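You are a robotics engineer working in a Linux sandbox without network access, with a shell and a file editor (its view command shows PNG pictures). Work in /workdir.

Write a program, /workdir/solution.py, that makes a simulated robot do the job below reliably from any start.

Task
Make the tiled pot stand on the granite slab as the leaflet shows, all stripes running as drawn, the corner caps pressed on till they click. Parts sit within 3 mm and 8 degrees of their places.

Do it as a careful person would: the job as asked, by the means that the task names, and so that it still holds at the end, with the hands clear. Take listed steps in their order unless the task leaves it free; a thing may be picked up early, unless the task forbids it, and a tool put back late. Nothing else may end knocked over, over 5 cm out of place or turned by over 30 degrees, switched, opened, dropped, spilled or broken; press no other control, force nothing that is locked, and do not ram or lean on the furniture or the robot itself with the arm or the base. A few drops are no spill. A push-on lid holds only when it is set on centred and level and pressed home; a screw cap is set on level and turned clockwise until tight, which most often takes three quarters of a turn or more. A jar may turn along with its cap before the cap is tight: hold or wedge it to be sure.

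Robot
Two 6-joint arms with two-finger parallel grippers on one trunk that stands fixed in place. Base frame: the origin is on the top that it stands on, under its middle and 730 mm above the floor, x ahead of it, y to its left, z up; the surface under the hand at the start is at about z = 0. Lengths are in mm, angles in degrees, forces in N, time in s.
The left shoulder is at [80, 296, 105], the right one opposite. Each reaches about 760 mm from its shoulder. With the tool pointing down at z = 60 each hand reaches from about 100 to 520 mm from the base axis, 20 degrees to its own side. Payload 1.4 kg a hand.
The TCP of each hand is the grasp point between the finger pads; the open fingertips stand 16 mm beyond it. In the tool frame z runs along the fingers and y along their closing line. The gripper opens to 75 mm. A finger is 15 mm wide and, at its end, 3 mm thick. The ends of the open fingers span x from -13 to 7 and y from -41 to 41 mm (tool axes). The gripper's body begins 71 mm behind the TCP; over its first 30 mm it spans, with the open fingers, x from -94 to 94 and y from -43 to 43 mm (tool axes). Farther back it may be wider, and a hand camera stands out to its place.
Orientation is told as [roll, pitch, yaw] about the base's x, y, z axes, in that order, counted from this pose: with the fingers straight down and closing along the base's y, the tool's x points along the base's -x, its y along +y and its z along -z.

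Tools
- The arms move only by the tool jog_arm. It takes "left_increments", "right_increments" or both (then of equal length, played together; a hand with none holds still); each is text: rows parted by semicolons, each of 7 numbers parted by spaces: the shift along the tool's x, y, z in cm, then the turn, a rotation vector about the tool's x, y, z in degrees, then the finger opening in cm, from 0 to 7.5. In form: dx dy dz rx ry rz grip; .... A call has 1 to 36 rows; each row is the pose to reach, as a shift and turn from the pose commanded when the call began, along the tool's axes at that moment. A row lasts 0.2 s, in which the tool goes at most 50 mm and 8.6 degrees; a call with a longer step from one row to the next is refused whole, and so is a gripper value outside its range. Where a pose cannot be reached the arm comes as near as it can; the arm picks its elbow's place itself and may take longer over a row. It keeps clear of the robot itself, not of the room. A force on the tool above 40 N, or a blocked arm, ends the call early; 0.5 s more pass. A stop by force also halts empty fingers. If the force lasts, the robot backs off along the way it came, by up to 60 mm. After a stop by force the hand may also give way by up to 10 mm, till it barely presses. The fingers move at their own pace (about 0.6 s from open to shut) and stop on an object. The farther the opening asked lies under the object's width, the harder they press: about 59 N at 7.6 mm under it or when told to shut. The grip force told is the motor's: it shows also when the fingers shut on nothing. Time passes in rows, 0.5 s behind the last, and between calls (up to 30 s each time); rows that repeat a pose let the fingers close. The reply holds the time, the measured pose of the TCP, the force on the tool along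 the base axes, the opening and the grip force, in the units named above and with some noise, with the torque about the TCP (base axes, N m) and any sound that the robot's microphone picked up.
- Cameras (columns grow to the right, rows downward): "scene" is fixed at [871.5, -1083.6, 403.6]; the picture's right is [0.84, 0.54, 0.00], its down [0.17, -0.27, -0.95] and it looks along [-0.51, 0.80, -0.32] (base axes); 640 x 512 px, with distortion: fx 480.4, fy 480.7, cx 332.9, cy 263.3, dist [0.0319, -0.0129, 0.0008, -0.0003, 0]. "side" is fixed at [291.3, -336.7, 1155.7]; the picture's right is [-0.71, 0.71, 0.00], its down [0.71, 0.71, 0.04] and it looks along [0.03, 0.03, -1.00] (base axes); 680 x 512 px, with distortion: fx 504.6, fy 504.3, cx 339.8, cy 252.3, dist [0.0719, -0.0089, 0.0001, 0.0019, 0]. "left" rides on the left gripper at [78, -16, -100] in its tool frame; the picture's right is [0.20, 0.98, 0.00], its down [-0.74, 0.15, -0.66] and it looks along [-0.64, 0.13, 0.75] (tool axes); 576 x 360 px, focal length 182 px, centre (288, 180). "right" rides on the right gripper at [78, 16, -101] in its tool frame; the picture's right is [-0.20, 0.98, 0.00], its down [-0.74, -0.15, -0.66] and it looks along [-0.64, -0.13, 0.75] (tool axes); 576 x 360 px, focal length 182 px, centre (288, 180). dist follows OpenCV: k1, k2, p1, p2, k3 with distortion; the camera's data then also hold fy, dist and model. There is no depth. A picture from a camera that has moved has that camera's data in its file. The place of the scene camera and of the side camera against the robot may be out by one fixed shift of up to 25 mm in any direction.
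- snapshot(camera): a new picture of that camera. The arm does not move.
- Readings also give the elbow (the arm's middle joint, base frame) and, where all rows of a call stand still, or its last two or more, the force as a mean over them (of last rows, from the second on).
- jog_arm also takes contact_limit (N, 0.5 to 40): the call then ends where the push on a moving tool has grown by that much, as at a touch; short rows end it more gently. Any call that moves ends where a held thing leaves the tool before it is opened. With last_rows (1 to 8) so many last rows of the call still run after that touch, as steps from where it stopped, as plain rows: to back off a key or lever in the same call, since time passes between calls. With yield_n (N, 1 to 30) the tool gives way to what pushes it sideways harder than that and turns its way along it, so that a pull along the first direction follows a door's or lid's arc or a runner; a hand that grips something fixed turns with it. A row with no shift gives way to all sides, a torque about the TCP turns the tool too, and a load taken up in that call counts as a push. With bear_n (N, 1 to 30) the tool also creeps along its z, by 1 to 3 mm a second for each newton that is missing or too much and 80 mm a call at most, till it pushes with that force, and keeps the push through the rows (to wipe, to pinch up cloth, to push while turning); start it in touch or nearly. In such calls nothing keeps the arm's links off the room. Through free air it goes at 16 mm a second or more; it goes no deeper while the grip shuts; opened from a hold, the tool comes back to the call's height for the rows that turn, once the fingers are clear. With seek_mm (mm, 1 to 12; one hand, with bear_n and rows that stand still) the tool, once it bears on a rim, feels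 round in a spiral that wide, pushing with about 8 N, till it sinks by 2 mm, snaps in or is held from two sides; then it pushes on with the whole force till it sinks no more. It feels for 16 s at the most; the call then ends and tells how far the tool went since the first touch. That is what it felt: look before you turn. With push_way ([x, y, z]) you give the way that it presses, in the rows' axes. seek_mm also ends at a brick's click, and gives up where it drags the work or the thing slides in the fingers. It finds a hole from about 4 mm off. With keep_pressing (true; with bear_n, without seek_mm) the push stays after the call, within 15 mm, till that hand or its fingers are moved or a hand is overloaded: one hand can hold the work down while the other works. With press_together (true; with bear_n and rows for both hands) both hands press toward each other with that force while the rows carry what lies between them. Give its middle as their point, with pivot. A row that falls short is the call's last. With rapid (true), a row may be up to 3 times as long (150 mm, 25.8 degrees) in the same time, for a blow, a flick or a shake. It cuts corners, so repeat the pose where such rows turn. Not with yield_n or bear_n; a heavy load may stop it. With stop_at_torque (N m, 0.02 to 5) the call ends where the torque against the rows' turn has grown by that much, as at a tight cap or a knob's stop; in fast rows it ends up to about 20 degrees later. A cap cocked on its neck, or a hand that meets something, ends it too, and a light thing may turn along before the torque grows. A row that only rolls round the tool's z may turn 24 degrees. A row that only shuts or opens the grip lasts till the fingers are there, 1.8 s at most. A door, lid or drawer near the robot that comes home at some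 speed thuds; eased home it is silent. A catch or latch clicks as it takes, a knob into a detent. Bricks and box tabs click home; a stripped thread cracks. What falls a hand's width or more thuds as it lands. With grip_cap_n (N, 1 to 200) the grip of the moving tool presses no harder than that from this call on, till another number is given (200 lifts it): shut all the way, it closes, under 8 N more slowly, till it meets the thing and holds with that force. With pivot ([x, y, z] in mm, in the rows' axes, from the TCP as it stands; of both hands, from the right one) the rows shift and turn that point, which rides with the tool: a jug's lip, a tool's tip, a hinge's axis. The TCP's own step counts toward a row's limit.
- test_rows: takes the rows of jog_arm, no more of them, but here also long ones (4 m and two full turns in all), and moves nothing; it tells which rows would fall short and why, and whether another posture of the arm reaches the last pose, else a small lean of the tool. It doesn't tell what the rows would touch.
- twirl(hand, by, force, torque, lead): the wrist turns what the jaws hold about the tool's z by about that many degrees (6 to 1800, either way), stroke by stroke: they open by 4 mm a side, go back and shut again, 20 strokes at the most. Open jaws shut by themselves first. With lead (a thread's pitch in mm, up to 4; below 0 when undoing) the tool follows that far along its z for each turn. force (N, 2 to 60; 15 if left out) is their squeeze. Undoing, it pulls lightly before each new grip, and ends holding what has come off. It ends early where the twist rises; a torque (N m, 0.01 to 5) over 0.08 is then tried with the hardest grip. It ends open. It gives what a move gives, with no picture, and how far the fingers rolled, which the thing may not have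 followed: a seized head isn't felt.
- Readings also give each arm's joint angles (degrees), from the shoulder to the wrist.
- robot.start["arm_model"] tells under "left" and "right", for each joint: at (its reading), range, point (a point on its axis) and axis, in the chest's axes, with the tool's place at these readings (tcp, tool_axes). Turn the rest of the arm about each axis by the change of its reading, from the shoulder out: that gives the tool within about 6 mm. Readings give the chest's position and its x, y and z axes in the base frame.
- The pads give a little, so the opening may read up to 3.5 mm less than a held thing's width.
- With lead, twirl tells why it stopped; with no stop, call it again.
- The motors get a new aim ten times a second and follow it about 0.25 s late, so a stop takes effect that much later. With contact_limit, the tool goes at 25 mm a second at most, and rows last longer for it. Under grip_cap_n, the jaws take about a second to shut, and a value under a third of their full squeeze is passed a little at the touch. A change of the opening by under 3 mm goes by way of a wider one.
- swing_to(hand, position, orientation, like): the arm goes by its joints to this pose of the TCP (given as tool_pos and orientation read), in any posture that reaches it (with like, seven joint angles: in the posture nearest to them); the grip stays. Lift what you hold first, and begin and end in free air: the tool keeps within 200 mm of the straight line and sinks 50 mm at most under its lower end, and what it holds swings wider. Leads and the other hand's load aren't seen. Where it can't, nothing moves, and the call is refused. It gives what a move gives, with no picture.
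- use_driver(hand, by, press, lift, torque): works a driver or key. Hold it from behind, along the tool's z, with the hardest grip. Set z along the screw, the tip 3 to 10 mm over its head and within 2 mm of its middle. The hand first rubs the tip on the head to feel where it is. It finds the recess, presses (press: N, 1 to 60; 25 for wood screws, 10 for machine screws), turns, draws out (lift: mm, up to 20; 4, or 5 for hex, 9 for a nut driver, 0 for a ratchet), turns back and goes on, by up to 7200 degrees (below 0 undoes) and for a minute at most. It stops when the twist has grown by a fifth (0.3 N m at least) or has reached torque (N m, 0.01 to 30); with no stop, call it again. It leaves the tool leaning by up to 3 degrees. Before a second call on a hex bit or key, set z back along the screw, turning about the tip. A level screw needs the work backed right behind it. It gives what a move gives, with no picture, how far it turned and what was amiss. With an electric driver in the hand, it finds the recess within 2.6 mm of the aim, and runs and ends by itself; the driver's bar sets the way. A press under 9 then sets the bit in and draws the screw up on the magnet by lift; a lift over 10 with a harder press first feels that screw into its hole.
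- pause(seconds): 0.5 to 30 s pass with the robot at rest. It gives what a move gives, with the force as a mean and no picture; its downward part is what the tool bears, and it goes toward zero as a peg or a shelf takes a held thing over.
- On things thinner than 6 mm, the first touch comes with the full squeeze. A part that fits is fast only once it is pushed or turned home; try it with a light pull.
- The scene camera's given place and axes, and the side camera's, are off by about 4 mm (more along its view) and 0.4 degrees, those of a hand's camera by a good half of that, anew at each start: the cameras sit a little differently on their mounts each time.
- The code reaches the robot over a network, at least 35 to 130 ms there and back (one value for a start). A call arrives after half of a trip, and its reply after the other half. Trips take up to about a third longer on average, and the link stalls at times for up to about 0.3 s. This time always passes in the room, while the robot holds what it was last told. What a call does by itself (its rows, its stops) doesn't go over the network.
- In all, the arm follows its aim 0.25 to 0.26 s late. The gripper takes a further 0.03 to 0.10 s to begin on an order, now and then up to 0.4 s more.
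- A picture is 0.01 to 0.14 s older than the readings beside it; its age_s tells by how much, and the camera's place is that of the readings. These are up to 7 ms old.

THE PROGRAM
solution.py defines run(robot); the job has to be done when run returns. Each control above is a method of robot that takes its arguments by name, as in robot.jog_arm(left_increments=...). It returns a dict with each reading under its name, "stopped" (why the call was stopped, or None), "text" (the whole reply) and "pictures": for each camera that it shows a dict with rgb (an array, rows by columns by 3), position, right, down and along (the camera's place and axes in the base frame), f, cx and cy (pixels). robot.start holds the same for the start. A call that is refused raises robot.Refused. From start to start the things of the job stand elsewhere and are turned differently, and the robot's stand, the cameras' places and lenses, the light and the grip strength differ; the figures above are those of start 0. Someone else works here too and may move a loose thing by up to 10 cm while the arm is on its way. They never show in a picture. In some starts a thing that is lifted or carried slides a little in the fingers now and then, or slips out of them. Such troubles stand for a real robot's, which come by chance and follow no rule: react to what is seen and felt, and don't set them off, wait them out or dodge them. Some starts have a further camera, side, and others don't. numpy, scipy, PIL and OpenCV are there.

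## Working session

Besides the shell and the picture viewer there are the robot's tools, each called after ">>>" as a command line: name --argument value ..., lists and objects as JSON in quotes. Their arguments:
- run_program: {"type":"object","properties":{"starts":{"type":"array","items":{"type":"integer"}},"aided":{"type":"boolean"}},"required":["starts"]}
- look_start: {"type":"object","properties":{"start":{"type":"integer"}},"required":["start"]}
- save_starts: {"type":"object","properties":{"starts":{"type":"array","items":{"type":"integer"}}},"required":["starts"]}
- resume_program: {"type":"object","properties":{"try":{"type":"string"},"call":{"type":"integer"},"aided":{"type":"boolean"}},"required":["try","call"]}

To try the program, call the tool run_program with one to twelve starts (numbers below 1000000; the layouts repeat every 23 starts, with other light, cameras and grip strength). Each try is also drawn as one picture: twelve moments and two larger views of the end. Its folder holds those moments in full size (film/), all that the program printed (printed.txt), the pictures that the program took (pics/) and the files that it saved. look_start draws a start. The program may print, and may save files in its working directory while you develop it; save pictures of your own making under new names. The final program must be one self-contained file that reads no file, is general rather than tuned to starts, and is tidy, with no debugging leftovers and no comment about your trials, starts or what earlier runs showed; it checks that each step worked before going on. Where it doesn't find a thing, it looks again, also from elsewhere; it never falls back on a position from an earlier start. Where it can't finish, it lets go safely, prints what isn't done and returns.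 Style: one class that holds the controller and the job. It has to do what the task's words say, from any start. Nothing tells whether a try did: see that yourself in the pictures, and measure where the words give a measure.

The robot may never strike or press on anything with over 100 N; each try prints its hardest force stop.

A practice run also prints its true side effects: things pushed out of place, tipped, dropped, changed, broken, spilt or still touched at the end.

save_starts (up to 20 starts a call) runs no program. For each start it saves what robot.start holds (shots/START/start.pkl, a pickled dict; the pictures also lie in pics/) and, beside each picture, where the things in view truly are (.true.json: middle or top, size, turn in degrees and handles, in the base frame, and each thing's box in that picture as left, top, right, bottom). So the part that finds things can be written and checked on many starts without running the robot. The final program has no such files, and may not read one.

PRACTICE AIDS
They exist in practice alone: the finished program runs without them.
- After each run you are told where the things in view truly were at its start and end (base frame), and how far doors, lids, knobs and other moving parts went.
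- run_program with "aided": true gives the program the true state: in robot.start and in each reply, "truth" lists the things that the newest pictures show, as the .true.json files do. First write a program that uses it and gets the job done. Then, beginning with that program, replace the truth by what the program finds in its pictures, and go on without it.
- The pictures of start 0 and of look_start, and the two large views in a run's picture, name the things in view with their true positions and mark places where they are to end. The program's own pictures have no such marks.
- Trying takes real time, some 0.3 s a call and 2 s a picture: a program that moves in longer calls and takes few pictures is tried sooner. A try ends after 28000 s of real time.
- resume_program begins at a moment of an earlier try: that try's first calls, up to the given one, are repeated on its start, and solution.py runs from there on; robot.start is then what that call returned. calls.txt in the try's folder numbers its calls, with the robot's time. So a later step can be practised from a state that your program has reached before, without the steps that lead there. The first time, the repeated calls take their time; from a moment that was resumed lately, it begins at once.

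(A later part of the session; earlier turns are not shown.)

```bash
cd /workdir/dev; cat src/d_motion.py
```

```text
# ---------------------------------------------------------------------------- the job
class PotStandBuilder:
    """Sees through the hand cameras, steers both arms by their joints and does the job."""

    def __init__(self, robot):
        self.robot = robot
        self.arms = [Record(name=name, side=side, finger_mount=camera_mount(side), grip=OPEN,
                            lag=np.array([FRICTION, FRICTION]), held=None, sights=[], unsure=True)
                     for name, side in SIDES.items()]
        self.clicks = 0                           # caps that have snapped on and stayed on
        self.lost = None                          # where a part last left the fingers
        self.read(robot.start)
        for arm in self.arms:
            set_model(arm, MODEL)
            arm.command = arm.q.copy()
        self.slab = self.leaflet = None
        self.slab_places, self.misfit = [], 0.0
        self.lookouts = lookout_postures()
        self.parts, self.placed = [], []          # loose in the world's frame, in the slab's
        self.slots = [Record(kind=kind, pose=spin(2, turn) @ flat(*place, SLAB_TOP), failures=0)
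                      for kind, place in QUARTER.items()
                      for turn in range(0, 1 if kind == "centre" else 360, 90)]
        x, y = np.meshgrid(np.arange(-120.0, 860, 30), np.arange(-990.0, 991, 30))
        self.ground = np.c_[x.ravel(), y.ravel(), np.full(x.size, THICKNESS)]
        self.seen, self.interest = np.zeros(len(self.ground)), np.ones(len(self.ground))
        self.active, self.failed_picks = self.arms[0], []

    # ------------------------------------------------------------------------ moving
    def other(self, arm):
        return self.arms[arm is self.arms[0]]

    def read(self, reply):
        for arm in self.arms:
            tool = shift(*reply[arm.name + "_tool_pos"])
            tool[:3, :3] = Rotation.from_euler(
                "xyz", reply[arm.name + "_orientation"], degrees=True).as_matrix()
            arm.q = solve_joints(arm.side, inverse(shoulder(arm.side)) @ tool @ spin(1, 180))
            arm.angles = list(reply[arm.name + "_joint angles"])
            arm.opening = reply[arm.name + "_gripper_width"]
            arm.force = np.array(reply[arm.name + "_ft_force"])
            if arm.held is not None and arm.opening < width(arm.held.kind) - 4.5:
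                debug("LOST", arm.held.kind, arm.opening, tool[:3, 3])  #dbg
                self.lost, arm.held = tool_pose(arm, arm.q) @ arm.held.pose, None
        heard = str(reply.get("heard"))
        self.clicks += heard.count("snap") - heard.count("pop")
        if reply.get("heard"): debug("heard", heard, self.clicks)  #dbg
        return reply

    def settle(self, arm):
        """Commands the present posture outright, so that the command is known exactly."""
        arm.command = arm.q.copy()
        tool = shoulder(arm.side) @ links(arm.side, arm.command)[3] @ spin(1, 180)
        turn = Rotation.from_matrix(tool[:3, :3]).as_euler("xyz", degrees=True)
        with suppress(self.robot.Refused):
            reply = self.read(self.robot.swing_to(hand=arm.name, position=tool[:3, 3].tolist(),
                                                  orientation=turn.tolist(), like=arm.angles))
            arm.unsure = bool(reply["stopped"])

    def play(self, arm, postures, grips=None, retreat=True, **options):
        """Commands one posture a row; tells whether all rows were played without a stop.

        Where the robot keeps the arm off itself, the arm goes back a few rows.
        """
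        grips = np.full(len(postures), arm.grip) if grips is None else np.array(grips)
        track = np.vstack([arm.command, postures])
        for first in range(0, len(postures), 36):
            batch = postures[first:first + 36]
            steps = to_vector(inverse(links(arm.side, arm.command)[3]) @ links(arm.side, batch)[3])
            rows = np.c_[steps[:, :3] / 10, steps[:, 3:], grips[first:first + 36] / 10]
            text = ";".join(" ".join(f"{value:.4f}" for value in row) for row in rows)
            try:
                reply = self.read(self.robot.jog_arm(**{arm.name + "_increments": text}, **options))
            except self.robot.Refused:
                return False
            if reply["stopped"] or options or any("out of reach" in key for key in reply):
                debug("stopped", arm.name, reply["stopped"], [k + ":" + str(reply[k]) for k in reply if "reach" in k or "seek" in k])  #dbg
                arm.command, arm.unsure = arm.q.copy(), True
                if retreat and "would meet" in reply["text"]:
                    nearest = np.argmin(length(track - arm.q))
                    self.play(arm, track[nearest::-1][:7], retreat=False)
                return False
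            arm.command = batch[-1].copy()
        return True

    def clearance(self, arm, q, grip=None, held=None, other_q=None):
        """How far an arm in these postures stays from table, leaflet, robot and itself."""
        centres, radii = arm_balls(arm, q)
        grip = arm.grip if grip is None else grip
        floor = np.minimum((centres[..., 2] - radii).min(axis=-1), 3 * guard_room(arm.side, q, grip) - 12)
        tips = finger_corners(grip).reshape(-1, 3)
        if held is not None:
            tips = np.vstack([tips, carry(held.pose, outline(held.kind))])
        centres = np.concatenate([centres, carry(tool_pose(arm, q), tips)], axis=-2)
        radii = np.r_[radii, np.zeros(len(tips))]
        others, sizes = arm_balls(self.other(arm), self.other(arm).q if other_q is None else other_q)
        others, sizes = np.vstack([others, TRUNK[:, :3]]), np.r_[sizes + 20, TRUNK[:, 3]]
        outer = len(BALLS[0]) + 2
        gaps = length(centres[..., outer:, None, :] - others) - radii[outer:, None] - sizes
        room = np.minimum(floor, gaps.min(axis=(-1, -2)))
        if self.leaflet is not None:
            room = np.minimum(room, (leaflet_distance(centres, self.leaflet) - radii).min(axis=-1))
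        return room

    def lowest(self, arm, q):
        """Height of the lowest point of the arm, the fingers and what they hold."""
        tips = finger_corners(arm.grip).reshape(-1, 3)
        if arm.held is not None:
            tips = np.vstack([tips, carry(arm.held.pose, outline(arm.held.kind))])
        centres, radii = arm_balls(arm, q)
        return np.minimum(carry(tool_pose(arm, q), tips)[..., 2].min(axis=-1),
                          (centres[..., 2] - radii + 8).min(axis=-1))

    def route(self, arm, goal, margin=20):
        """A free joint path to the goal, drawn in and raised as far as needed, or None."""
        ends = np.array([arm.command, goal])
        margin = min(margin, self.clearance(arm, ends, held=arm.held).min() - 2)
        floor = min(CARRY_HEIGHT - 8, self.lowest(arm, ends).min() - 2)
        slack = min(0, joint_room(ends).min() - 0.5)
        ends = to_polar(ends)
        best, most = None, max(margin - 8, margin / 2)
        for radius, rise, upright in itertools.product((600, 340, 270, 205), (0, 35, 80), (0, 1)):
            via = ends.copy()
            via[:, 1] = np.clip(via[:, 1], 190 * upright, radius)
            if upright:
                via[:, 2:5] = to_polar(FOLDED)[2:5] - (50, 0, 0)
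            via[:, 2] += rise
            path = from_polar(between([ends[0], *via, ends[1]], 24))
            if joint_room(path).min() > slack and self.lowest(arm, path).min() >= floor:
                room = self.clearance(arm, path, held=arm.held).min()
                if room >= margin:
                    return path
                if room > most:
                    best, most = path, room
        return best

    def follow(self, arm, path):
        """Runs along a joint path; tells whether the arm got to its end."""
        played = self.play(arm, paced(arm.side, path, 36, 7.5))
        miss = to_vector(inverse(tool_pose(arm, arm.q)) @ tool_pose(arm, arm.command))
        if not played or length(miss[:3]) > 20 or length(miss[3:]) > 4:
            debug("follow short", arm.q - path[-1])  #dbg
            arm.unsure = True
            return False
        return True

    def travel(self, arm, goal, margin=20):
        """Moves through free air to a posture; tells whether the arm got there."""
        self.rise(arm, CARRY_HEIGHT - 6, 8)
        if arm.unsure:
            self.settle(arm)
        path = self.route(arm, goal, margin)
        if path is None: debug("no route", arm.name, arm.command, goal)  #dbg
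        return path is not None and self.follow(arm, path)

    def lags(self, arm, way):
        """How far the joints trail their commands while they slide in these ways (+1, -1, 0)."""
        return way * arm.lag[(way < 0).astype(int), np.arange(6)]

    def line(self, arm, start, move, step):
        """Postures that carry the tool along a line, as far as its joints allow, led by their lag."""
        parts = np.linspace(0, 1, int(length(move) / step) + 2)
        path = joints_for(arm, np.array([shift(*part * np.array(move)) @ start for part in parts]))
        path = path[np.cumprod(joint_room(path) > -1.5, dtype=bool)]
        if len(path) < 2:
            return np.zeros((0, 6))
        slope = np.gradient(path, length(move) * parts[1], axis=0)
        path += self.lags(arm, np.sign(slope) * (np.abs(slope) > 0.015))
        return np.clip(path, JOINT_MIN - 1, JOINT_MAX + 1)

    def rise(self, arm, height=CARRY_HEIGHT, slack=1):
        """Lifts straight up till the lowest point of hand and load is at that height."""
        lift = height - self.lowest(arm, arm.q)
        if lift > slack:
            path = self.line(arm, tool_pose(arm, arm.q), (0, 0, lift), 2.5)
            self.play(arm, np.vstack([arm.q, path[:3], path[4:-1:4], path[-1:]]))

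    def descend(self, arm, pose, height, push=0.0):
        """Comes down on a pose with every joint sliding a known way, so that its lag is known.

        The run-up lies height above the pose; the command ends push below it.
        """
        if arm.unsure:
            self.rise(arm)
            self.settle(arm)
        heights = np.r_[np.linspace(height, 0, int(height / 3) + 2), -push]
        path = joints_for(arm, np.array([shift(z=z) @ pose for z in heights]))
        if joint_room(path).min() < -1.5:
            return False
        way = np.where(path[-2] < path[0] - 0.1, -1, 1)
        lag, run_up = self.lags(arm, way), way * np.clip(1.0 - np.abs(path[-2] - path[0]), 0.3, 1)
        tool = tool_pose(arm, arm.q)
        lift = pose[2, 3] + height - tool[2, 3]
        rows = np.vstack([arm.command, *self.line(arm, tool, (0, 0, lift), 5)[:99 * (lift > 3)]])
        lead = paced(arm.side, between([rows[-1], path[0] - run_up - lag]), 12, 5)
        rows = np.vstack([rows[1:], lead, path[0] - run_up + lag, path[0] - run_up / 2 + lag,
                          path + lag])
        if not self.play(arm, rows):
            return False
        debug("descend", way * (path[-2] - arm.q), arm.lag[(way < 0).astype(int), np.arange(6)], arm.force)  #dbg
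        if not push and arm.force[2] < 3.5:
            back = (way < 0).astype(int), np.arange(6)
            arm.lag[back] = np.clip(arm.lag[back] + 0.6 * way * (path[-2] - arm.q), -0.3, 1.3)
        return True

    def set_grip(self, arm, opening, ease=False):
        """Moves the fingers; with ease, the arm first eases off whatever it presses on."""
        grips = [arm.grip] * 2 * ease + [opening] * 2
        arm.grip = opening
        self.play(arm, np.array([arm.q if ease else arm.command] * len(grips)), grips)
```

```bash
cd /workdir/dev; cat src/e_look.py src/f_plan.py
```

```text
    # ------------------------------------------------------------------------ looking
    def look(self, arm):
        picture = self.robot.snapshot(camera=arm.name)["pictures"][arm.name]
        told = shift(*picture["position"])
        axes = np.transpose([picture[axis] for axis in ("right", "down", "along")])
        told[:3, :3] = Rotation.from_matrix(axes).as_matrix()
        arm.q = solve_joints(arm.side, inverse(shoulder(arm.side)) @ told
                             @ inverse(camera_mount(arm.side)))
        view = Record(arm=arm, q=arm.q.copy(), other_q=self.other(arm).q.copy(),
                      held=arm.held, opening=arm.opening, image=picture["rgb"])
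        view.call = _DBG.n  #dbg
        self.situate(view)
        return view

    def situate(self, view):
        """Works out from the arm's model where a picture was taken, and the table's shade."""
        view.tool = tool_pose(view.arm, view.q)
        view.camera = view.tool @ view.arm.mount
        view.clear = hand_mask(view.arm.mount, view.opening)
        top, valid, _ = top_view(view, 0, 8.0, 280)
        grey = top[valid].mean(axis=1)
        dark = top[valid][grey <= np.percentile(grey, 60)]
        view.table = float(np.median(dark.mean(axis=1)))
        view.tint = dark.mean(axis=0) / dark.mean()

    def in_sight(self, view, points):
        """Which points a view shows, past the arms, the mast and the leaflet."""
        eye = view.camera[:3, 3]
        seen = sample(view.clear, project(carry(inverse(view.camera), points))) > 0.99
        own, own_sizes = arm_balls(view.arm, view.q)
        others, sizes = arm_balls(self.other(view.arm), view.other_q)
        gripper = len(BALLS[3])
        centres = np.vstack([own[:-gripper], others, TRUNK[:, :3]])
        radii = np.r_[own_sizes[:-gripper], sizes, TRUNK[:, 3]]
        seen &= (segment_distance(centres[:, None], eye, points) > radii[:, None] - 8).all(axis=0)
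        if self.leaflet is not None:
            rays = eye + np.linspace(0.05, 1, 20)[:, None, None] * (points - eye)
            seen &= leaflet_distance(rays, self.leaflet).min(axis=0) > 0
        return seen

    def visit(self, arm, worth, margin=20):
        """Goes to the most worthwhile lookout that it can reach and takes a picture there."""
        order = np.argsort(-worth)[:150]
        order = order[worth[order] > 0]
        for index in order[self.clearance(arm, self.lookouts[order]) > margin][:12]:
            if self.travel(arm, self.lookouts[index], margin):
                return self.look(arm)
        return None

    # ------------------------------------------------------------------------ calibrating
    def note_slab(self, view):
        """Takes a view of the bare slab as a measurement for the arm's model."""
        fit = find_slab(view)
        if fit is None:
            return
        seen = view.camera @ fit.pose
        place = np.r_[seen[:2, 3], heading(seen)]
        self.slab_places = self.slab_places or [place]
        quarter = 90 * round((self.slab_places[-1][2] - place[2]) / 90)
        axes = np.kron(np.eye(2), spin(2, quarter)[:3, :3])
        spread = axes.T @ inverse(fit.information) @ axes
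        spread += np.diag(np.square([0.8, 0.8, 0.8, 0.13, 0.13, 0.13]))
        sight = Record(q=view.q, pose=fit.pose @ spin(2, quarter), place=len(self.slab_places) - 1,
                       weight=inverse(np.linalg.cholesky(spread)))
        view.arm.sights.append(sight)
        misfit, places, models = self.misfit, self.slab_places, [arm.model for arm in self.arms]
        self.adjust_models()
        if self.misfit > misfit + 22:                  # the slab has been moved
            debug("slab moved", self.misfit - misfit)  #dbg
            self.slab_places = places + [place + (0, 0, quarter)]
            sight.place += 1
            for arm, model in zip(self.arms, models):
                set_model(arm, model)
            self.adjust_models()

    def adjust_models(self):
        """Fits both arms' models and the slab's places to all views of the slab."""
        def misses(arm, model, places):
            set_model(arm, model)
            found = [(model - MODEL) / MODEL_SPREAD]
            if arm.sights:
                q, poses, weights, index = (np.array([getattr(sight, key) for sight in arm.sights])
                                            for key in ("q", "pose", "weight", "place"))
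                slabs = np.array([flat(*place) for place in places.reshape(-1, 3)])[index]
                miss = to_vector(inverse(tool_pose(arm, q) @ arm.mount @ poses) @ slabs)
                found += list(np.einsum("nij,nj->ni", weights, miss))
            return np.concatenate(found)

        def all_misses(values):
            *models, places = np.split(values, (len(MODEL), 2 * len(MODEL)))
            return np.concatenate([misses(arm, model, places)
                                   for arm, model in zip(self.arms, models)])

        values = np.concatenate([arm.model for arm in self.arms] + self.slab_places)
        for _ in range(2):
            miss = all_misses(values)
            slope = np.transpose([(all_misses(values + step) - miss) / 0.01
                                  for step in 0.01 * np.eye(len(values))])
            change = np.zeros(len(values))
            for _ in range(6):
                weighted = slope.T / np.sqrt(1 + ((miss + slope @ change) / 2) ** 2)
                change = -np.linalg.solve(weighted @ slope + 1e-6 * np.eye(len(values)),
                                          weighted @ miss)
            values = values + change
        self.misfit = np.sum(8 * (np.sqrt(1 + (all_misses(values) / 2) ** 2) - 1))
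        self.slab_places = list(values[2 * len(MODEL):].reshape(-1, 3))
        self.slab = flat(*self.slab_places[-1])
        debug("models", len(self.arms[0].sights), len(self.arms[1].sights), float(self.misfit))  #dbg

    def fit_fingers(self, arm, views):
        """Finds where the camera truly sits from the dark fingers in its pictures."""
        image = np.percentile([view.image for view in views], 88, axis=0).astype(np.float32)
        still = Record(image=image, clear=np.ones(PICTURE, np.float32))
        fit = fit_pose(still, inverse(camera_mount(arm.side)), finger_edges(views[-1].opening),
                       (5, 5, 5, 0.01, 0.01, 0.01), (10, 8, 5, 3, 2))
        debug("fingers", fit.share, (inverse(fit.pose) - camera_mount(arm.side))[:3, 3])  #dbg
        if fit.share > 0.6:
            arm.finger_mount = inverse(fit.pose)
            set_model(arm, arm.model)

    def fold(self, arm):
        """Draws an arm in and up where it stands, then turns it inward."""
        corners = [arm.command, np.r_[arm.command[0], FOLDED[1:5], arm.command[5]],
                   np.r_[FOLDED[:5], -110]]
        self.follow(arm, from_polar(between(to_polar(np.array(corners)))))

    def look_round(self):
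        """The first pictures, from folded postures that need no knowledge of the room."""
        views = []
        for arm in self.arms:
            self.fold(arm)
            self.settle(arm)
        for azimuth in (35, 15, 50):
            for arm in self.arms:
                for roll in (-110, -55, 0, 55, 110):
                    self.follow(arm, between([arm.command, np.r_[azimuth, FOLDED[1:5], roll]]))
                    views.append(self.look(arm))
                self.fit_fingers(arm, views[-5:])
                for view in views[-5:]:
                    self.situate(view)
                    self.note_slab(view)
            if self.slab is not None:
                for view in views:
                    self.situate(view)
                self.leaflet = find_leaflet(views, self.slab)
                if self.leaflet is not None:
                    return views
        raise LookupError("the slab or the leaflet is not to be seen")

    def park(self, arm):
        """Takes an arm up out of the other's way; tells whether it is there."""
        return length(arm.command - PARKED) < 1 or self.travel(arm, PARKED)

    def take_over(self, arm):
        """Makes way for an arm to work."""
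        self.park(self.other(arm))
        self.active = arm
        return arm

    def calibrate(self, arm):
        """Views the slab from unlike postures, which shows how the arm truly stands."""
        points = carry(self.slab, np.array([(x, y, SLAB_TOP) for x in (-90, -30, 30, 90)
                                            for y in (-90, -30, 30, 90)]))
        scale = np.array([40, 35, 40, 25, 20, 70])
        views = []
        while len(views) < 14 and len(arm.sights) < 9 + (len(views) < 6) * 99:
            sharp = sharpness(arm, self.lookouts, points)
            tried = [sight.q for sight in arm.sights] + [view.q for view in views] + [FOLDED]
            novelty = length((self.lookouts[:, None] - tried) / scale).min(axis=1)
            worth = (sharp > 0).mean(axis=1) ** 2 * np.minimum(sharp.mean(axis=1), 0.7) * novelty
            view = self.visit(arm, worth, 50 if len(arm.sights) < 3 else 35)
            if view is None:
                break
            views.append(view)
            self.note_slab(view)
        return views

    def survey(self):
        """Finds slab and leaflet, calibrates both arms and notes the parts seen meanwhile."""
        views = self.look_round()
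        for arm in sorted(self.arms, key=lambda arm: -len(arm.sights)):
            views += self.calibrate(self.take_over(arm))
        for view in views:
            self.situate(view)
        leaflet = find_leaflet(views, self.slab)
        self.leaflet = self.leaflet if leaflet is None else leaflet
        for view in views:
            self.note_parts(view)

    # ------------------------------------------------------------------------ finding parts
    def slab_gap(self, points):
        return box_distance(points, self.slab, np.array([SLAB_HALF, SLAB_HALF, PIN_TOP / 2]))

    def on_slab(self):
        """The placed parts, in the world's frame."""
        return [Record(kind=part.kind, pose=self.slab @ part.pose) for part in self.placed]

    def is_raised(self, part):
        """Whether a loose part lies on the slab rather than on the table."""
        return part.pose[2, 3] > 3 and self.slab_gap(carry(part.pose, outline(part.kind))).min() < 5

    def is_placed(self, view, part):
        """Whether what a view shows as a loose part may just be one of the placed ones."""
        seen = along_ray(view, part.pose, SLAB_TOP)
        for fixed in self.on_slab():
            off = inverse(fixed.pose) @ seen
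            if part.kind == "strip":
                alike = fixed.kind == "strip" and abs(off[1, 3]) < 14 and abs(off[1, 0]) < 0.2
            else:
                alike = HALF[fixed.kind] == HALF[part.kind] and length(off[:2, 3]) < 9
            if alike:
                return True
        return False

    def drop(self, part):
        self.parts = [known for known in self.parts if known is not part]

    def reach_to(self, points):
        """How far points lie from the nearer shoulder, as seen from above."""
        return np.min([length(points[..., :2] - arm.base[:2, 3]) for arm in self.arms], axis=0)

    def note_parts(self, view, span=400, stray=None):
        """Adds the loose parts on the table, and those of the stray kind on the slab."""
        shown = self.in_sight(view, self.ground) & (
            np.abs(self.ground - view.camera[:3, 3])[:, :2].max(axis=1) < span - 60)
        self.seen = np.maximum(self.seen, shown * sharpness(view.arm, view.q[None], self.ground)[0])
        found = [part for part in find_parts(view, span)
                 if self.slab_gap(carry(part.pose, 0.7 * outline(part.kind))).min() > 0]
        if stray:
            found += [part for part in find_parts(view, span, stray) if part.sharpness > 0.55
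                      and self.is_raised(part) and not self.is_placed(view, part)]
        for part in found:
            corners = carry(part.pose, 0.7 * outline(part.kind) + (0, 0, THICKNESS))
            if self.in_sight(view, corners).mean() < 0.6 or self.reach_to(corners).min() > FULL_REACH:
                continue
            rivals = [known for known in self.parts if overlap(known, part)]
            if all(part.sharpness > min(0.85 * known.sharpness, 0.7) for known in rivals):
                self.parts = [known for known in self.parts if not overlap(known, part)] + [part]

    def loose(self, kind):
        return [part for part in self.parts if part.kind == kind]

    def doubt(self, pose):
        """Marks the surroundings of a place as worth another look."""
        near = length(self.ground[:, :2] - pose[:2, 3]) < 140
        self.seen[near], self.interest[near] = 0, 5

    def search(self, kind):
        """Looks over what it has not yet seen well, till it knows one more such part."""
        weight = (self.interest * (leaflet_distance(self.ground, self.leaflet) > 5)
                  * (self.reach_to(self.ground) < FULL_REACH - 30))
        weight /= 1 + (length(self.ground - self.slab[:3, 3]) / 330) ** 4
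        known, wanted = len(self.loose(kind)), 0.45
        for _ in range(14):
            cells = np.flatnonzero(weight * (wanted - self.seen) > 0.002)
            if not len(cells):
                break
            sharp = [np.minimum(sharpness(arm, self.lookouts, self.ground[cells]), wanted)
                     for arm in self.arms]
            gains = [(np.maximum(one - np.maximum(self.seen[cells], 0.2), 0) @ weight[cells])
                     * (1.3 if arm is self.active else 1) for arm, one in zip(self.arms, sharp)]
            index = int(np.argmax([gain.max() for gain in gains]))
            arm = self.take_over(self.arms[index])
            view = self.visit(arm, gains[index])
            if view is None:
                weight[cells] *= np.where(sharp[index][gains[index].argmax()] > 0.2, 0.3, 1)
                continue
            self.note_parts(view)
            weight *= np.where(sharpness(arm, view.q[None], self.ground)[0] > 0.3, 0.4, 1)
            debug("search", kind, arm.name, float(gains[index].max()), len(self.parts))  #dbg
            if len(self.loose(kind)) > known:
                return
        self.seen = np.minimum(self.seen, 0.31)       # the next search begins afresh
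        self.search_slab(kind)

    def search_slab(self, kind):
        """Looks over the slab from several sides for a part that has fallen on it."""
        known = len(self.loose(kind))
        for view, _ in self.overlook_slab(self.take_over(self.nearest_arm()), 4):
            self.note_parts(view, 300, kind)
            debug("search slab", kind, len(self.parts))  #dbg
            if len(self.loose(kind)) > known:
                return

    # ------------------------------------------------------------------------ planning
    def elbow_room(self, arm, q, grip, ignore=None):
        """How far fingers and gripper stay from the slab and the loose parts."""
        tools = tool_pose(arm, q)
        centres, radii = arm_balls(arm, q)
        points = np.concatenate([carry(tools, finger_skin(grip)), centres], axis=-2)
        radii = np.r_[np.zeros(points.shape[-2] - len(radii)), radii + 3]
        gaps = [box_distance(points, part.pose, half_size(part.kind))
                for part in self.parts if part is not ignore]
        if ignore is None or not self.is_raised(ignore):
            gaps.append(self.slab_gap(points))
        else:                                          # the part lies on the slab
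            gaps += [box_distance(points, part.pose, half_size(part.kind)) + 2
                     for part in self.on_slab() if not overlap(part, ignore) or part.kind != ignore.kind]
        return (np.min(gaps + [points[..., 2] + 20], axis=0) - radii).min(axis=-1)

    def strain(self, arm, tools):
        """Postures for tool poses, and how awkward each is to reach and to lift from."""
        q = joints_for(arm, tools)
        lifted = joints_for(arm, shift(z=34) @ tools)
        room = np.minimum(joint_room(q), joint_room(lifted))
        stretch = length(tools[..., :2, 3] - arm.base[:2, 3]) / 450
        return q, np.where(room > 2, 8 / np.maximum(room, 2) + stretch ** 2, np.inf)

    def grudge(self, arm, tools):
        """A cost on tool poses near those at which the arm has failed; infinite after three."""
        count = sum(length(to_vector(inverse(tool) @ tools) / (25, 25, 25, 9, 9, 25)) < 1
                    for tried, tool in self.failed_picks if tried is arm)
        return np.where(count < 3, 25 * count, np.inf)

    def pick_costs(self, arm, part):
        """What each of the part's grasps costs where it lies; infinite where it is barred."""
        poses, costs = grasps(part.kind)
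        q, strain = self.strain(arm, part.pose @ poses)
        costs, able = costs + strain, np.isfinite(strain)
        if able.any():
            grip = width(part.kind) + 7
            room = self.clearance(arm, q[able], grip, other_q=PARKED)
            near = self.elbow_room(arm, q[able], grip, part)
            costs[able] += np.where((room > 2) & (near > 1),
                                    20 / np.maximum(room, 2) + 6 / np.maximum(near, 1), np.inf)
        return costs

    def slot_costs(self, arm, kind, poses):
        """For each grasp the cost of its best free slot, with that slot and the part's turn."""
        slots = [slot for slot in self.slots if slot.kind == kind]
        turns = symmetries(kind)
        places = np.array([slot.pose @ turns for slot in slots]).reshape(-1, 4, 4)
        q, costs = self.strain(arm, self.slab @ places[:, None] @ poses)
        costs += 1.5 * np.repeat([slot.failures for slot in slots], len(turns))[:, None]
        tilt = -np.degrees(np.arcsin(poses[:, 2, 0]))
        costs[:, (tilt > 35) | (tilt < -29) | (np.abs(poses[:, 0, 3]) > 45)] = np.inf
        if kind == "grey":
            costs += 2 * np.abs(poses[:, 1, 1])      # the fingers have more room along the stripes
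        able = np.isfinite(costs)
        if able.any():
            room = self.clearance(arm, q[able], width(kind), other_q=PARKED)
            costs[able] += np.where(room > 8, 40 / np.maximum(room, 8), np.inf)
        best = costs.argmin(axis=0)
        return costs.min(axis=0), [(slots[index // len(turns)], places[index]) for index in best]

    def free_spot(self, arm, kind, grasp):
        """The best free place on the table to set a part down for the next grasp, or None."""
        middle = self.ground[(self.seen > 0.3) & (self.ground[:, 0] > 100)] * (1, 1, 0)
        yaws = np.arange(0, 360, 30)
        spots = np.array([flat(x, y, yaw) for x, y, _ in middle for yaw in yaws])
        q, costs = self.strain(arm, spots @ grasp)
        spots, q, costs = (one[np.isfinite(costs)] for one in (spots, q, costs))
        gap = self.table_room(kind, spots)
        spots, q, costs = (one[gap > 12] for one in (spots, q, costs + 60 / np.maximum(gap, 12)))
        onward = 30 + length(spots[:, :3, 3] - self.slab[:3, 3]) / 30
        poses, own = grasps(kind)
        for taker in self.arms:
            ending = own + self.slot_costs(taker, kind, poses)[0]
            chosen = np.argsort(ending)[:54 if kind == "cap" else 12]
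            for index in chosen[np.isfinite(ending[chosen])]:
                onward = np.minimum(onward, ending[index] + self.strain(taker, spots @ poses[index])[1])
        for index in np.argsort(costs + onward)[:200]:
            if (self.clearance(arm, q[index], width(kind), other_q=PARKED) > 5
                    and self.elbow_room(arm, q[index], width(kind) + 14) > 3):
                return spots[index], costs[index] + onward[index]
        return None, np.inf

    def table_room(self, kind, spots, ignore=None):
        """How far a part at these spots would lie from everything else."""
        points = carry(spots, outline(kind) + (0, 0, THICKNESS / 2))
        gaps = [box_distance(points, part.pose, half_size(part.kind))
                for part in self.parts if part is not ignore]
        gaps += [length(points[..., :2] - foot) - 120 for foot in ((0, 0), (60, 300), (60, -300))]
        gaps += [self.slab_gap(points) - 5, leaflet_distance(points, self.leaflet) - 30]
        return np.minimum(np.min(gaps, axis=(0, -1)), 40)

    def choose_pick(self, kind):
        """The best (arm, part, grasp): straight to a slot if it can be, else by the table."""
        poses, options = grasps(kind)[0], []
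        for arm in self.arms:
            ending = self.slot_costs(arm, kind, poses)[0]
            for part in self.loose(kind):
                costs = self.pick_costs(arm, part) + (arm is not self.active)
                costs += np.where(np.isfinite(ending), ending, 50) + self.grudge(arm, part.pose @ poses)
                costs -= 100 * self.is_raised(part)    # one that lies on the slab is in the way
                options += [(costs[index], arm, part, poses[index], np.isfinite(ending[index]))
                            for index in np.argsort(costs)[:4] if np.isfinite(costs[index])]
        for cost, arm, part, grasp, direct in sorted(options, key=lambda option: option[0])[:10]:
            if direct or self.free_spot(arm, kind, grasp)[0] is not None:
                debug("choose", kind, arm.name, part.pose[:2, 3], "tilt", float(180 - lean(grasp)), float(cost))  #dbg
                return arm, part, grasp
        return None

    def poke_costs(self, arm, part, offset=np.eye(4), move=(0, 0, 0)):
        """What each way costs of setting the shut fingertips at a part and sliding them."""
        poses, costs = pokes()
        start = part.pose @ offset @ poses
        for tools in (start, shift(*move) @ start):
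            q, strain = self.strain(arm, tools)
            costs = costs + strain / 2
            able = np.isfinite(costs)
            if not able.any():
                return costs
            room = self.clearance(arm, q[able], 0, other_q=PARKED)
            room = np.minimum(room, self.elbow_room(arm, q[able], 0, part) + 8)
            costs[able] += np.where(room > 1, 10 / np.maximum(room, 1), np.inf)
        return costs + self.grudge(arm, start)

    def awkwardness(self, part, spots):
        """How ill a part would lie at these spots: far off, or close to other things."""
        far = np.maximum(self.reach_to(spots[..., :3, 3]) - EASY_REACH, 0)
        return far / 5 + (40 - self.table_room(part.kind, spots, part)) / 4

    def shoves(self, part):
        """Yields (cost, offset, move) for the straight pushes that leave a part lying better."""
        strip, shares = part.kind == "strip", np.linspace(0, 1, 15)[:, None]
        for turn, along in itertools.product(range(0, 360, 10), (0, 55, -55) if strip else (0,)):
            way = spin(2, turn)[:3, 0]
            if strip and abs(way[1]) < 0.7:
                continue
            track = (along, 0, THICKNESS / 2) - np.arange(60)[:, None] * way
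            start = track[np.argmax(box_distance(track, np.eye(4), half_size(part.kind)) >= RUN_UP)]
            way = levelled(part.pose, 0)[:3, :3] @ way
            moves = shares * way * (70 if along else 140)
            spots = np.array([shift(*move) @ part.pose for move in moves])
            room = self.table_room(part.kind, spots, part)
            costs = self.awkwardness(part, spots) + length(moves) / 30 + 3 * bool(along)
            costs[np.minimum.accumulate(room) < min(room[0], 2) - 2] += 20
            best = 3 + np.argmin(costs[3:])
            if costs[best] < costs[0] + 4:
                yield (costs[best] - costs[0], shift(*start[:2], 2.5 - THICKNESS),
                       moves[best] + (RUN_UP - 3) * way)

    def choose_shove(self, kind):
        """The best (arm, part, poke, move) to push a part to where it can be grasped, or None."""
        options, poses = [], pokes()[0]
        for part in self.loose(kind):
            for cost, offset, move in () if self.is_raised(part) else self.shoves(part):
                skin = carry(offset @ poses, finger_skin(0))
                gap = box_distance(skin, np.eye(4), half_size(kind)).min(axis=1)
                for arm in self.arms:
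                    costs = (self.poke_costs(arm, part, offset, move) / 2 + cost
                             + np.maximum(4 - gap, 0))
                    options.append((costs.min(), arm, part, offset @ poses[costs.argmin()], move))
        best = min(options, key=lambda option: option[0], default=(np.inf,))
        return best[1:] if np.isfinite(best[0]) else None
```

```bash
cd /workdir/dev; cat src/g_work.py src/h_run.py
```

```text
    # ------------------------------------------------------------------------ measuring
    def sight_part(self, view, part, slack):
        """Measures a known part anew in a close view; forgets it if it is not there."""
        yaw = 0.01 if part.kind == "cap" else slack
        raised = self.is_raised(part)
        if not raised:
            found = fit_part(view, part.kind, levelled(part.pose, 0), (slack, slack, 2, 0.4, 0.4, yaw),
                             (slack + 2, 4, 2.5, 1.5))
        else:
            found = fit_part(view, part.kind, part.pose, (slack, slack, 3, 3, 3, yaw),
                             (slack + 2, 4, 2.5, 1.5))
        debug("part", part.kind, to_vector(inverse(part.pose) @ found.pose), "z", float(found.pose[2, 3]), float(found.share), float(found.likeness))  #dbg
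        double = raised and any(part is known for known in self.parts) and self.is_placed(view, found)
        if found.share > 0.45 and found.likeness > (0.5 if found.share > 0.8 else 0.7) and not double:
            part.pose, part.sharpness = found.pose, found.sharpness
            return True
        self.drop(part)
        self.doubt(part.pose)
        self.note_parts(view, 300, part.kind if raised else None)
        return False

    def sight_held(self, view):
        """How the part lies in the tool's frame; it may have slid or swung between the pads."""
        held = view.arm.held
        strip = held.kind == "strip"
        tight = (2.5, 0.5, 0.7, 0.3, 0.4, 0.5) if strip else (2.5, 1, 1, 0.4, 1, 0.8)
        firm, free = (fit_part(view, held.kind, view.tool @ held.pose, spread, reaches,
                               pivot=inverse(held.pose) @ shift(z=TIP - 3))
                      for spread, reaches in ((tight, (5, 3, 2, 1.5)),
                                              ((6, 1, 3, 0.6, 7, 0.8), (10, 7, 4, 2.5, 1.5))))
        debug("held", to_vector(inverse(view.tool) @ firm.pose @ inverse(held.pose)), float(firm.share), to_vector(inverse(view.tool) @ free.pose @ inverse(held.pose)), float(free.share), float(firm.likeness))  #dbg
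        if free.share > firm.share + (0.25 if strip else 0.12) and not (strip and firm.share > 0.6):
            held.pose = inverse(view.tool) @ free.pose
            return held.pose
        return inverse(view.tool) @ firm.pose

    def sight_slab(self, view, guess, slack):
        """The slab's pose as this view has it, wherever it may have been moved; or None."""
        fit = fit_slab(view, guess, self.placed, (slack, slack, 1 + slack / 3, 0.4, 0.4, slack / 3),
                       (slack + 1, 3, 2, 1.5))
        debug("slab", to_vector(inverse(guess) @ view.camera @ fit.pose), fit.count, float(fit.share), getattr(fit, "groups", 0))  #dbg
        if not fit.sound:
            other = find_slab(view, self.placed, heading(guess) + np.arange(-36, 37, 6), 60)
            debug("slab sought", other and (to_vector(inverse(guess) @ view.camera @ other.pose), other.count, other.share, other.groups))  #dbg
            if other is not None and other.count >= fit.count:
                fit = other
            elif fit.share < 0.7 or fit.count < 50:
                return None
        self.slab = levelled(view.camera @ fit.pose, 0)
        return view.camera @ fit.pose

    def overlook_slab(self, arm, tries=5):
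        """Yields views from above the slab, each from elsewhere, with the slab's pose in them."""
        points = carry(self.slab, np.array([(x, y, SLAB_TOP) for x in (-100, 0, 100)
                                            for y in (-100, 0, 100)]))
        sharp = sharpness(arm, self.lookouts, points)
        worth = (sharp > 0).mean(axis=1) ** 2 * np.minimum(sharp, 0.8).mean(axis=1)
        for _ in range(tries):
            view = self.visit(arm, worth)
            if view is None:
                return
            worth *= np.minimum(length((self.lookouts - view.q) / (40, 35, 40, 25, 20, 70)) / 1.5, 1)
            slab = self.sight_slab(view, self.slab, 6)
            if slab is not None:
                yield view, slab

    # ------------------------------------------------------------------------ fetching
    def approach(self, arm, part, hold):
        """Brings the tool above its hold on a part and looks; tells whether the part is there."""
        hover = [joints_for(arm, shift(z=z) @ part.pose @ hold) for z in (44, 34)]
        if not self.travel(arm, next((q for q in hover if joint_room(q) > 1), hover[-1])):
            self.failed_picks.append((arm, part.pose @ hold))
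            return False
        return self.sight_part(self.look(arm), part, 6)

    def pick(self, arm, part, grasp):
        """Takes a loose part up, once the fingers are seen to stand right beside it."""
        self.take_over(arm)
        size, q = width(part.kind), joints_for(arm, part.pose @ grasp)
        self.rise(arm, CARRY_HEIGHT - 6, 8)
        arm.grip = next((size + extra for extra in (20, 13)
                         if self.elbow_room(arm, q, size + extra, part) > 5), size + 7)
        if not self.approach(arm, part, grasp):
            return
        for leeway in (1, 1.3, 2, 0):
            if not leeway or not self.descend(arm, part.pose @ grasp, 16):
                self.failed_picks.append((arm, part.pose @ grasp))
                return
            view = self.look(arm)
            if not self.sight_part(view, part, 2):
                return
            miss = inverse(part.pose) @ view.tool @ shift(z=TIP) - grasp @ shift(z=TIP)
            debug("pick miss", miss[:3, 3], arm.force)  #dbg
            if length(miss[:2, 3]) < 3 * leeway and abs(miss[2, 3]) < 1.1 * leeway:
                break
        self.set_grip(arm, size - 8)
        debug("closed", arm.opening)  #dbg
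        if not -3.5 < arm.opening - size < 1.5:
            self.failed_picks.append((arm, part.pose @ grasp))
            self.set_grip(arm, size + 10)
            return
        self.drop(part)
        off = to_vector(inverse(tool_pose(arm, arm.q)) @ part.pose @ grasp)
        arm.held = Record(kind=part.kind, tries=0,    # the pads centre and square the part
                          pose=from_vector(off * (1, 0, 1, 0, 1, 0)) @ inverse(grasp))
        self.rise(arm)

    def press(self, arm, part, poke, push, move=(0, 0, 0)):
        """Sets the shut fingertips on a part, bears down and slides them by move."""
        self.take_over(arm)
        self.rise(arm, CARRY_HEIGHT - 6, 8)
        arm.grip = 0.0
        before = part.pose
        if not self.approach(arm, part, poke) or length((part.pose - before)[:2, 3]) > 15:
            return False
        tool = levelled(part.pose, part.pose[2, 3]) @ poke
        if self.descend(arm, tool, 14, push) and np.any(move):
            self.play(arm, self.line(arm, shift(z=-push) @ tool, move, 3 + length(move) / 25))
        debug("pressed", arm.force, (inverse(tool) @ tool_pose(arm, arm.q))[:3, 3], (tool_pose(arm, arm.q) - tool)[:3, 3], move)  #dbg
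        self.rise(arm)
        return True

    def shove(self, arm, part, poke, move):
        """Pushes a part over the table with the shut fingertips and looks where it has gone."""
        debug("shove", part.kind, arm.name, part.pose[:2, 3], move, float(180 - lean(poke)), (poke @ shift(z=TIP))[:3, 3])  #dbg
        tool = part.pose @ poke
        if self.press(arm, part, poke, 0.5, move):
            self.failed_picks.append((arm, tool))
            part.pose = shift(*move * (1 - RUN_UP / length(move))) @ part.pose
            self.rise(arm, 80)
            self.sight_part(self.look(arm), part, 6)

    def prod(self, part, push, move=(0, 0, 0)):
        """Presses a part on the slab with whichever arm is best placed."""
        costs = [self.poke_costs(arm, part, move=move) + 3 * (arm is not self.active) for arm in self.arms]
        which, index = np.unravel_index(np.argmin(costs), np.shape(costs))
        return np.isfinite(np.min(costs)) and self.press(self.arms[which], part, pokes()[0][index],
                                                         push, move)

    def fetch(self, kind):
        """One step toward having a part of this kind in a hand."""
        choice = self.choose_pick(kind)
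        if choice is not None:
            return self.pick(*choice)
        choice = self.choose_shove(kind)
        return self.search(kind) if choice is None else self.shove(*choice)

    # ------------------------------------------------------------------------ placing
    def release(self, arm, pose):
        """Lets go of a part that stands at this pose, with no wider opening than there is room."""
        kind, arm.held = arm.held.kind, None
        tips = carry(tool_pose(arm, arm.q), finger_skin(width(kind) + 8))
        tight = any(box_distance(tips, part.pose, half_size(part.kind)).min() < 1
                    for part in self.on_slab())
        self.set_grip(arm, width(kind) + (1.5 if tight else 8), ease=True)
        debug("opened", arm.opening)  #dbg
        self.rise(arm)
        self.parts.append(loose_part(kind, pose))

    def insert(self, arm, slot, place):
        """Lowers the held part into its place and lets go only once it has gone in."""
        kind = slot.kind
        barrier = RIDGE if kind in TILES else PIN_TOP - SLAB_TOP
        slab, slot.failures = self.slab, slot.failures + 1
        hover = shift(z=CARRY_HEIGHT - SLAB_TOP) @ slab @ place @ inverse(arm.held.pose)
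        if not self.travel(arm, joints_for(arm, hover)):
            return
        bias, trim, blocked = np.eye(4), np.zeros(2), 0
        for attempt in range(8):
            if arm.held is None:
                return
            view = self.look(arm)
            seen = view.tool @ bias @ self.sight_held(view)
            slab = self.sight_slab(view, slab, 2 if attempt else 6)
            if slab is None:
                next(self.overlook_slab(arm), None)
                return
            goal = slab @ place
            *aside, height = (inverse(goal) @ seen)[:3, 3]
            debug("MISS", slot.kind, attempt, to_vector(inverse(goal) @ seen), arm.force)  #dbg
            if length(aside) > 20:
                return
            if attempt > 1:
                if kind == "cap":         # too small for its distance to be told by its size
                    aside = (along_ray(view, seen, goal[2, 3] + 1) - goal)[:2, 3]
                if (height < 4.6 and length(aside) < (2.2 if kind == "cap" else 2.8)
                        or kind in TILES and attempt > 2 and height < 7 and length(aside) < 1.5):
                    return self.release(arm, self.slab @ place)
                blocked += height > barrier + 5.5
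                if blocked > 1:           # something lies there already
                    return
                trim = np.clip(0.4 * trim + 0.6 * ((tool - view.tool) @ (0, 0, TIP, 1))[:2], -3, 3)
                if kind == "cap" and 4.6 <= height:
                    true = along_ray(view, seen, goal[2, 3] + barrier)     # it rests on the stud
                    if height < 11:
                        bias, seen = inverse(view.tool) @ true @ inverse(seen) @ view.tool @ bias, true
            tool = shift(*trim) @ goal @ inverse(seen) @ view.tool
            if attempt == 0:
                self.descend(arm, shift(z=barrier + 4) @ tool, 9)
            elif attempt in (4, 6) and kind not in TILES and height < barrier + 2:
                down = -inverse(tool)[:3, 2]
                self.play(arm, np.array([arm.q] * 3), bear_n=6, seek_mm=3, push_way=down.tolist())
            else:
                self.descend(arm, tool, barrier + 10, push=4)

    def set_down(self, arm):
        """Puts the held part where it can be taken up with a better grasp."""
        kind = arm.held.kind
        spot, _ = self.free_spot(arm, kind, inverse(arm.held.pose))
        if spot is None:
            raise LookupError(f"there is no room to set the {NAMES[kind]} down")
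        debug("spot", spot[:2, 3])  #dbg
        tool = spot @ inverse(arm.held.pose)
        hover = joints_for(arm, shift(z=34) @ tool)
        if not self.travel(arm, hover) or arm.held is None:
            self.seen[length(self.ground - spot[:3, 3]) < 45] = 0
            return
        view = self.look(arm)
        self.note_parts(view, 250)
        if self.table_room(kind, spot[None])[0] > 5:
            self.descend(arm, spot @ inverse(self.sight_held(view)), 16, push=5)
            if arm.held is not None:
                self.release(arm, levelled(tool_pose(arm, arm.q) @ arm.held.pose, 0))

    def deliver(self, arm):
        """Takes the held part to the slab, or to the table if this grasp is no good there."""
        costs, places = self.slot_costs(arm, arm.held.kind, inverse(arm.held.pose)[None])
        if np.isfinite(costs[0]) and arm.held.tries < 3:
            arm.held.tries += 1
            self.insert(arm, *places[0])
        else:
            self.set_down(arm)

    # ------------------------------------------------------------------------ checking
    def judge(self, view, slab, kind, place):
        """The part that a view shows near a place, and whether it is seated there.

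        A cap or strip that rests on its pins fits the picture only well beside its place.
        """
        goal = slab @ place
        others = [part for part in self.on_slab() if length((part.pose - goal)[:2, 3]) > 10]
        free = (2, 2, 2.5, 3, 3, 0.01 if kind == "cap" else 2)
        home = {"cap": (2, 2, 0.7, 0.5, 0.5, 0.01), "strip": (1.5, 1.5, 0.5, 0.3, 0.3, 0.5)}
        found = fit_part(view, kind, goal, home.get(kind, free), (6, 4, 2.5, 1.5)[kind != "cap":], others)
        off = to_vector(inverse(goal) @ found.pose)
        if kind == "cap":
            found.seated = found.share > 0.78 and found.likeness > 0.6 and length(off[:2]) < 2
        elif kind == "strip":
            found.seated = found.share > 0.65 and found.likeness > 0.25 and length(off[:2]) < 3
        else:
            found.seated = (found.share > 0.5 and found.likeness > 0.6
                            and length(off[:2]) < 1.8 and off[2] < 2 and length(off[3:]) < 3)
        debug("JUDGE", kind, off, float(found.share), float(found.likeness), found.seated)  #dbg
        if not found.seated:
            found = fit_part(view, kind, goal, free, (6, 4, 2.5, 1.5), others)
            found.seated = False
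            debug("judge free", kind, to_vector(inverse(goal) @ found.pose), float(found.share), float(found.likeness))  #dbg
        found.seen = found.seated or found.share > 0.5 and found.likeness > 0.6
        return found

    def at_slot(self, kind):
        """A (loose part, free slot, place) where such a part lies nearly right, or None."""
        for part, slot in itertools.product(self.loose(kind), self.slots):
            for place in slot.pose @ symmetries(kind) if slot.kind == kind else ():
                off = to_vector(inverse(self.slab @ place) @ part.pose)
                if length(off[:2]) < 7 and abs(off[5]) < 11 and part.nudges < 4:
                    return part, slot, place
        return None

    def seat(self, part, slot, place):
        """Checks a part that lies at its place, and rubs a tile home that rides on a rib."""
        arm = self.active
        if length((tool_pose(arm, arm.q) - part.pose)[:2, 3]) < 60:
            view = self.look(arm)
            slab = self.sight_slab(view, self.slab, 3)
        else:
            slab = None
        if slab is None:
            view, slab = next(self.overlook_slab(self.take_over(self.nearest_arm())), (None, None))
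        part.nudges += 1
        if slab is None:
            return
        found = self.judge(view, slab, part.kind, place)
        if found.seated or part.kind == "cap" and self.clicks > self.count("cap") and found.seen:
            self.drop(part)
            self.slots = [other for other in self.slots if other is not slot]
            self.placed.append(Record(kind=part.kind, slot=slot, pose=place))
        elif not found.seen:
            self.drop(part)
            self.lost = part.pose
        elif part.kind in TILES:
            part.pose = found.pose
            way = found.pose[:2, 2] * 20 + (slab @ place - found.pose)[:2, 3]
            self.prod(part, 6, np.r_[(9 + 2 * part.nudges) * way / length(way), 0])
        else:
            part.pose, part.nudges = found.pose, 4

    def count(self, kind):
        return sum(part.kind == kind for part in self.placed)

    def nearest_arm(self):
        return min(self.arms, key=lambda arm: length((arm.base - self.slab)[:2, 3]))

    def click_caps(self):
        """Presses the placed caps, the latest first, till as many clicks are heard as there are caps."""
        caps = [part for part in self.on_slab() if part.kind == "cap"]
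        for push, cap in itertools.product((16, 30), caps[::-1]):
            if self.clicks < len(caps):
                self.prod(cap, push)

    def recover(self, kind):
        """Looks for a part that has left the fingers."""
        def nearby():
            return sum(length((part.pose - place)[:2, 3]) < 150 for part in self.loose(kind))

        place, self.lost = levelled(self.lost, 0), None
        known, by_slab = nearby(), self.slab_gap(place[None, :3, 3])[0] < 100
        self.doubt(place)
        self.rise(self.active, 70)
        self.set_grip(self.active, OPEN)
        self.note_parts(self.look(self.active), 300, kind if by_slab else None)
        if by_slab and nearby() <= known:
            self.search_slab(kind)

    def inspect(self):
        """Looks the work over from several sides and reopens the places that are not right."""
        suspects = [part for part in self.placed if part.kind != "cap" or self.clicks < 4]
        for view, slab in self.overlook_slab(self.take_over(self.nearest_arm()), 4):
            suspects = [part for part in suspects
                        if not self.judge(view, slab, part.kind, part.pose).seated]
            if not suspects:
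                return
        for part in suspects:
            debug("SUSPECT", part.kind, part.pose[:2, 3])  #dbg
            self.placed = [other for other in self.placed if other is not part]
            self.slots.append(part.slot)
            self.parts.append(loose_part(part.kind, self.slab @ part.pose))

    # ------------------------------------------------------------------------ the whole job
    def step(self, kind):
        """Does the next thing toward filling a place of this kind."""
        keep(self, _DBG.n)  #dbg
        nearly = self.at_slot(kind)
        if self.active.held is not None:
            self.deliver(self.active)
        elif self.lost is not None:
            self.recover(kind)
        elif nearly is not None:
            caps = self.count("cap")
            self.seat(*nearly)
            if self.count("cap") > caps:
                self.click_caps()
        else:
            self.fetch(kind)

    def assemble(self):
        """Fills the places in the leaflet's order; stops at a step that cannot be finished."""
        for kind in STEPS:
            patience = 0
            while any(slot.kind == kind for slot in self.slots):
                left = len(self.slots)
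                self.step(kind)
                patience = 0 if len(self.slots) < left else patience + 1
                if patience > PATIENCE:
                    raise LookupError(f"one {NAMES[kind]} could not be found or put in its place")
            self.click_caps()

    def work(self):
        try:
            if self.slab is None:
                self.survey()
            for _ in range(3):
                self.assemble()
                self.inspect()
                if not self.slots:
                    break
        except LookupError as error:
            print("Stopped:", error)
            debug(_tb.format_exc())  #dbg
        self.withdraw()

    def withdraw(self):
        """Puts down what is held, takes the hands away and tells what is not done."""
        for arm in self.arms:
            for _ in range(3):
                if arm.held is not None:
                    with suppress(LookupError):
                        self.set_down(arm)
            if self.slab is not None:
                self.park(arm)
        for kind in STEPS:
            missing = sum(slot.kind == kind for slot in self.slots)
            if missing:
                print(f"Not done: {missing} x {NAMES[kind]} not in place")
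        if self.clicks < self.count("cap"):
            print("Not done: a corner cap was not heard to click")


def run(robot):
    PotStandBuilder(robot).work()
```

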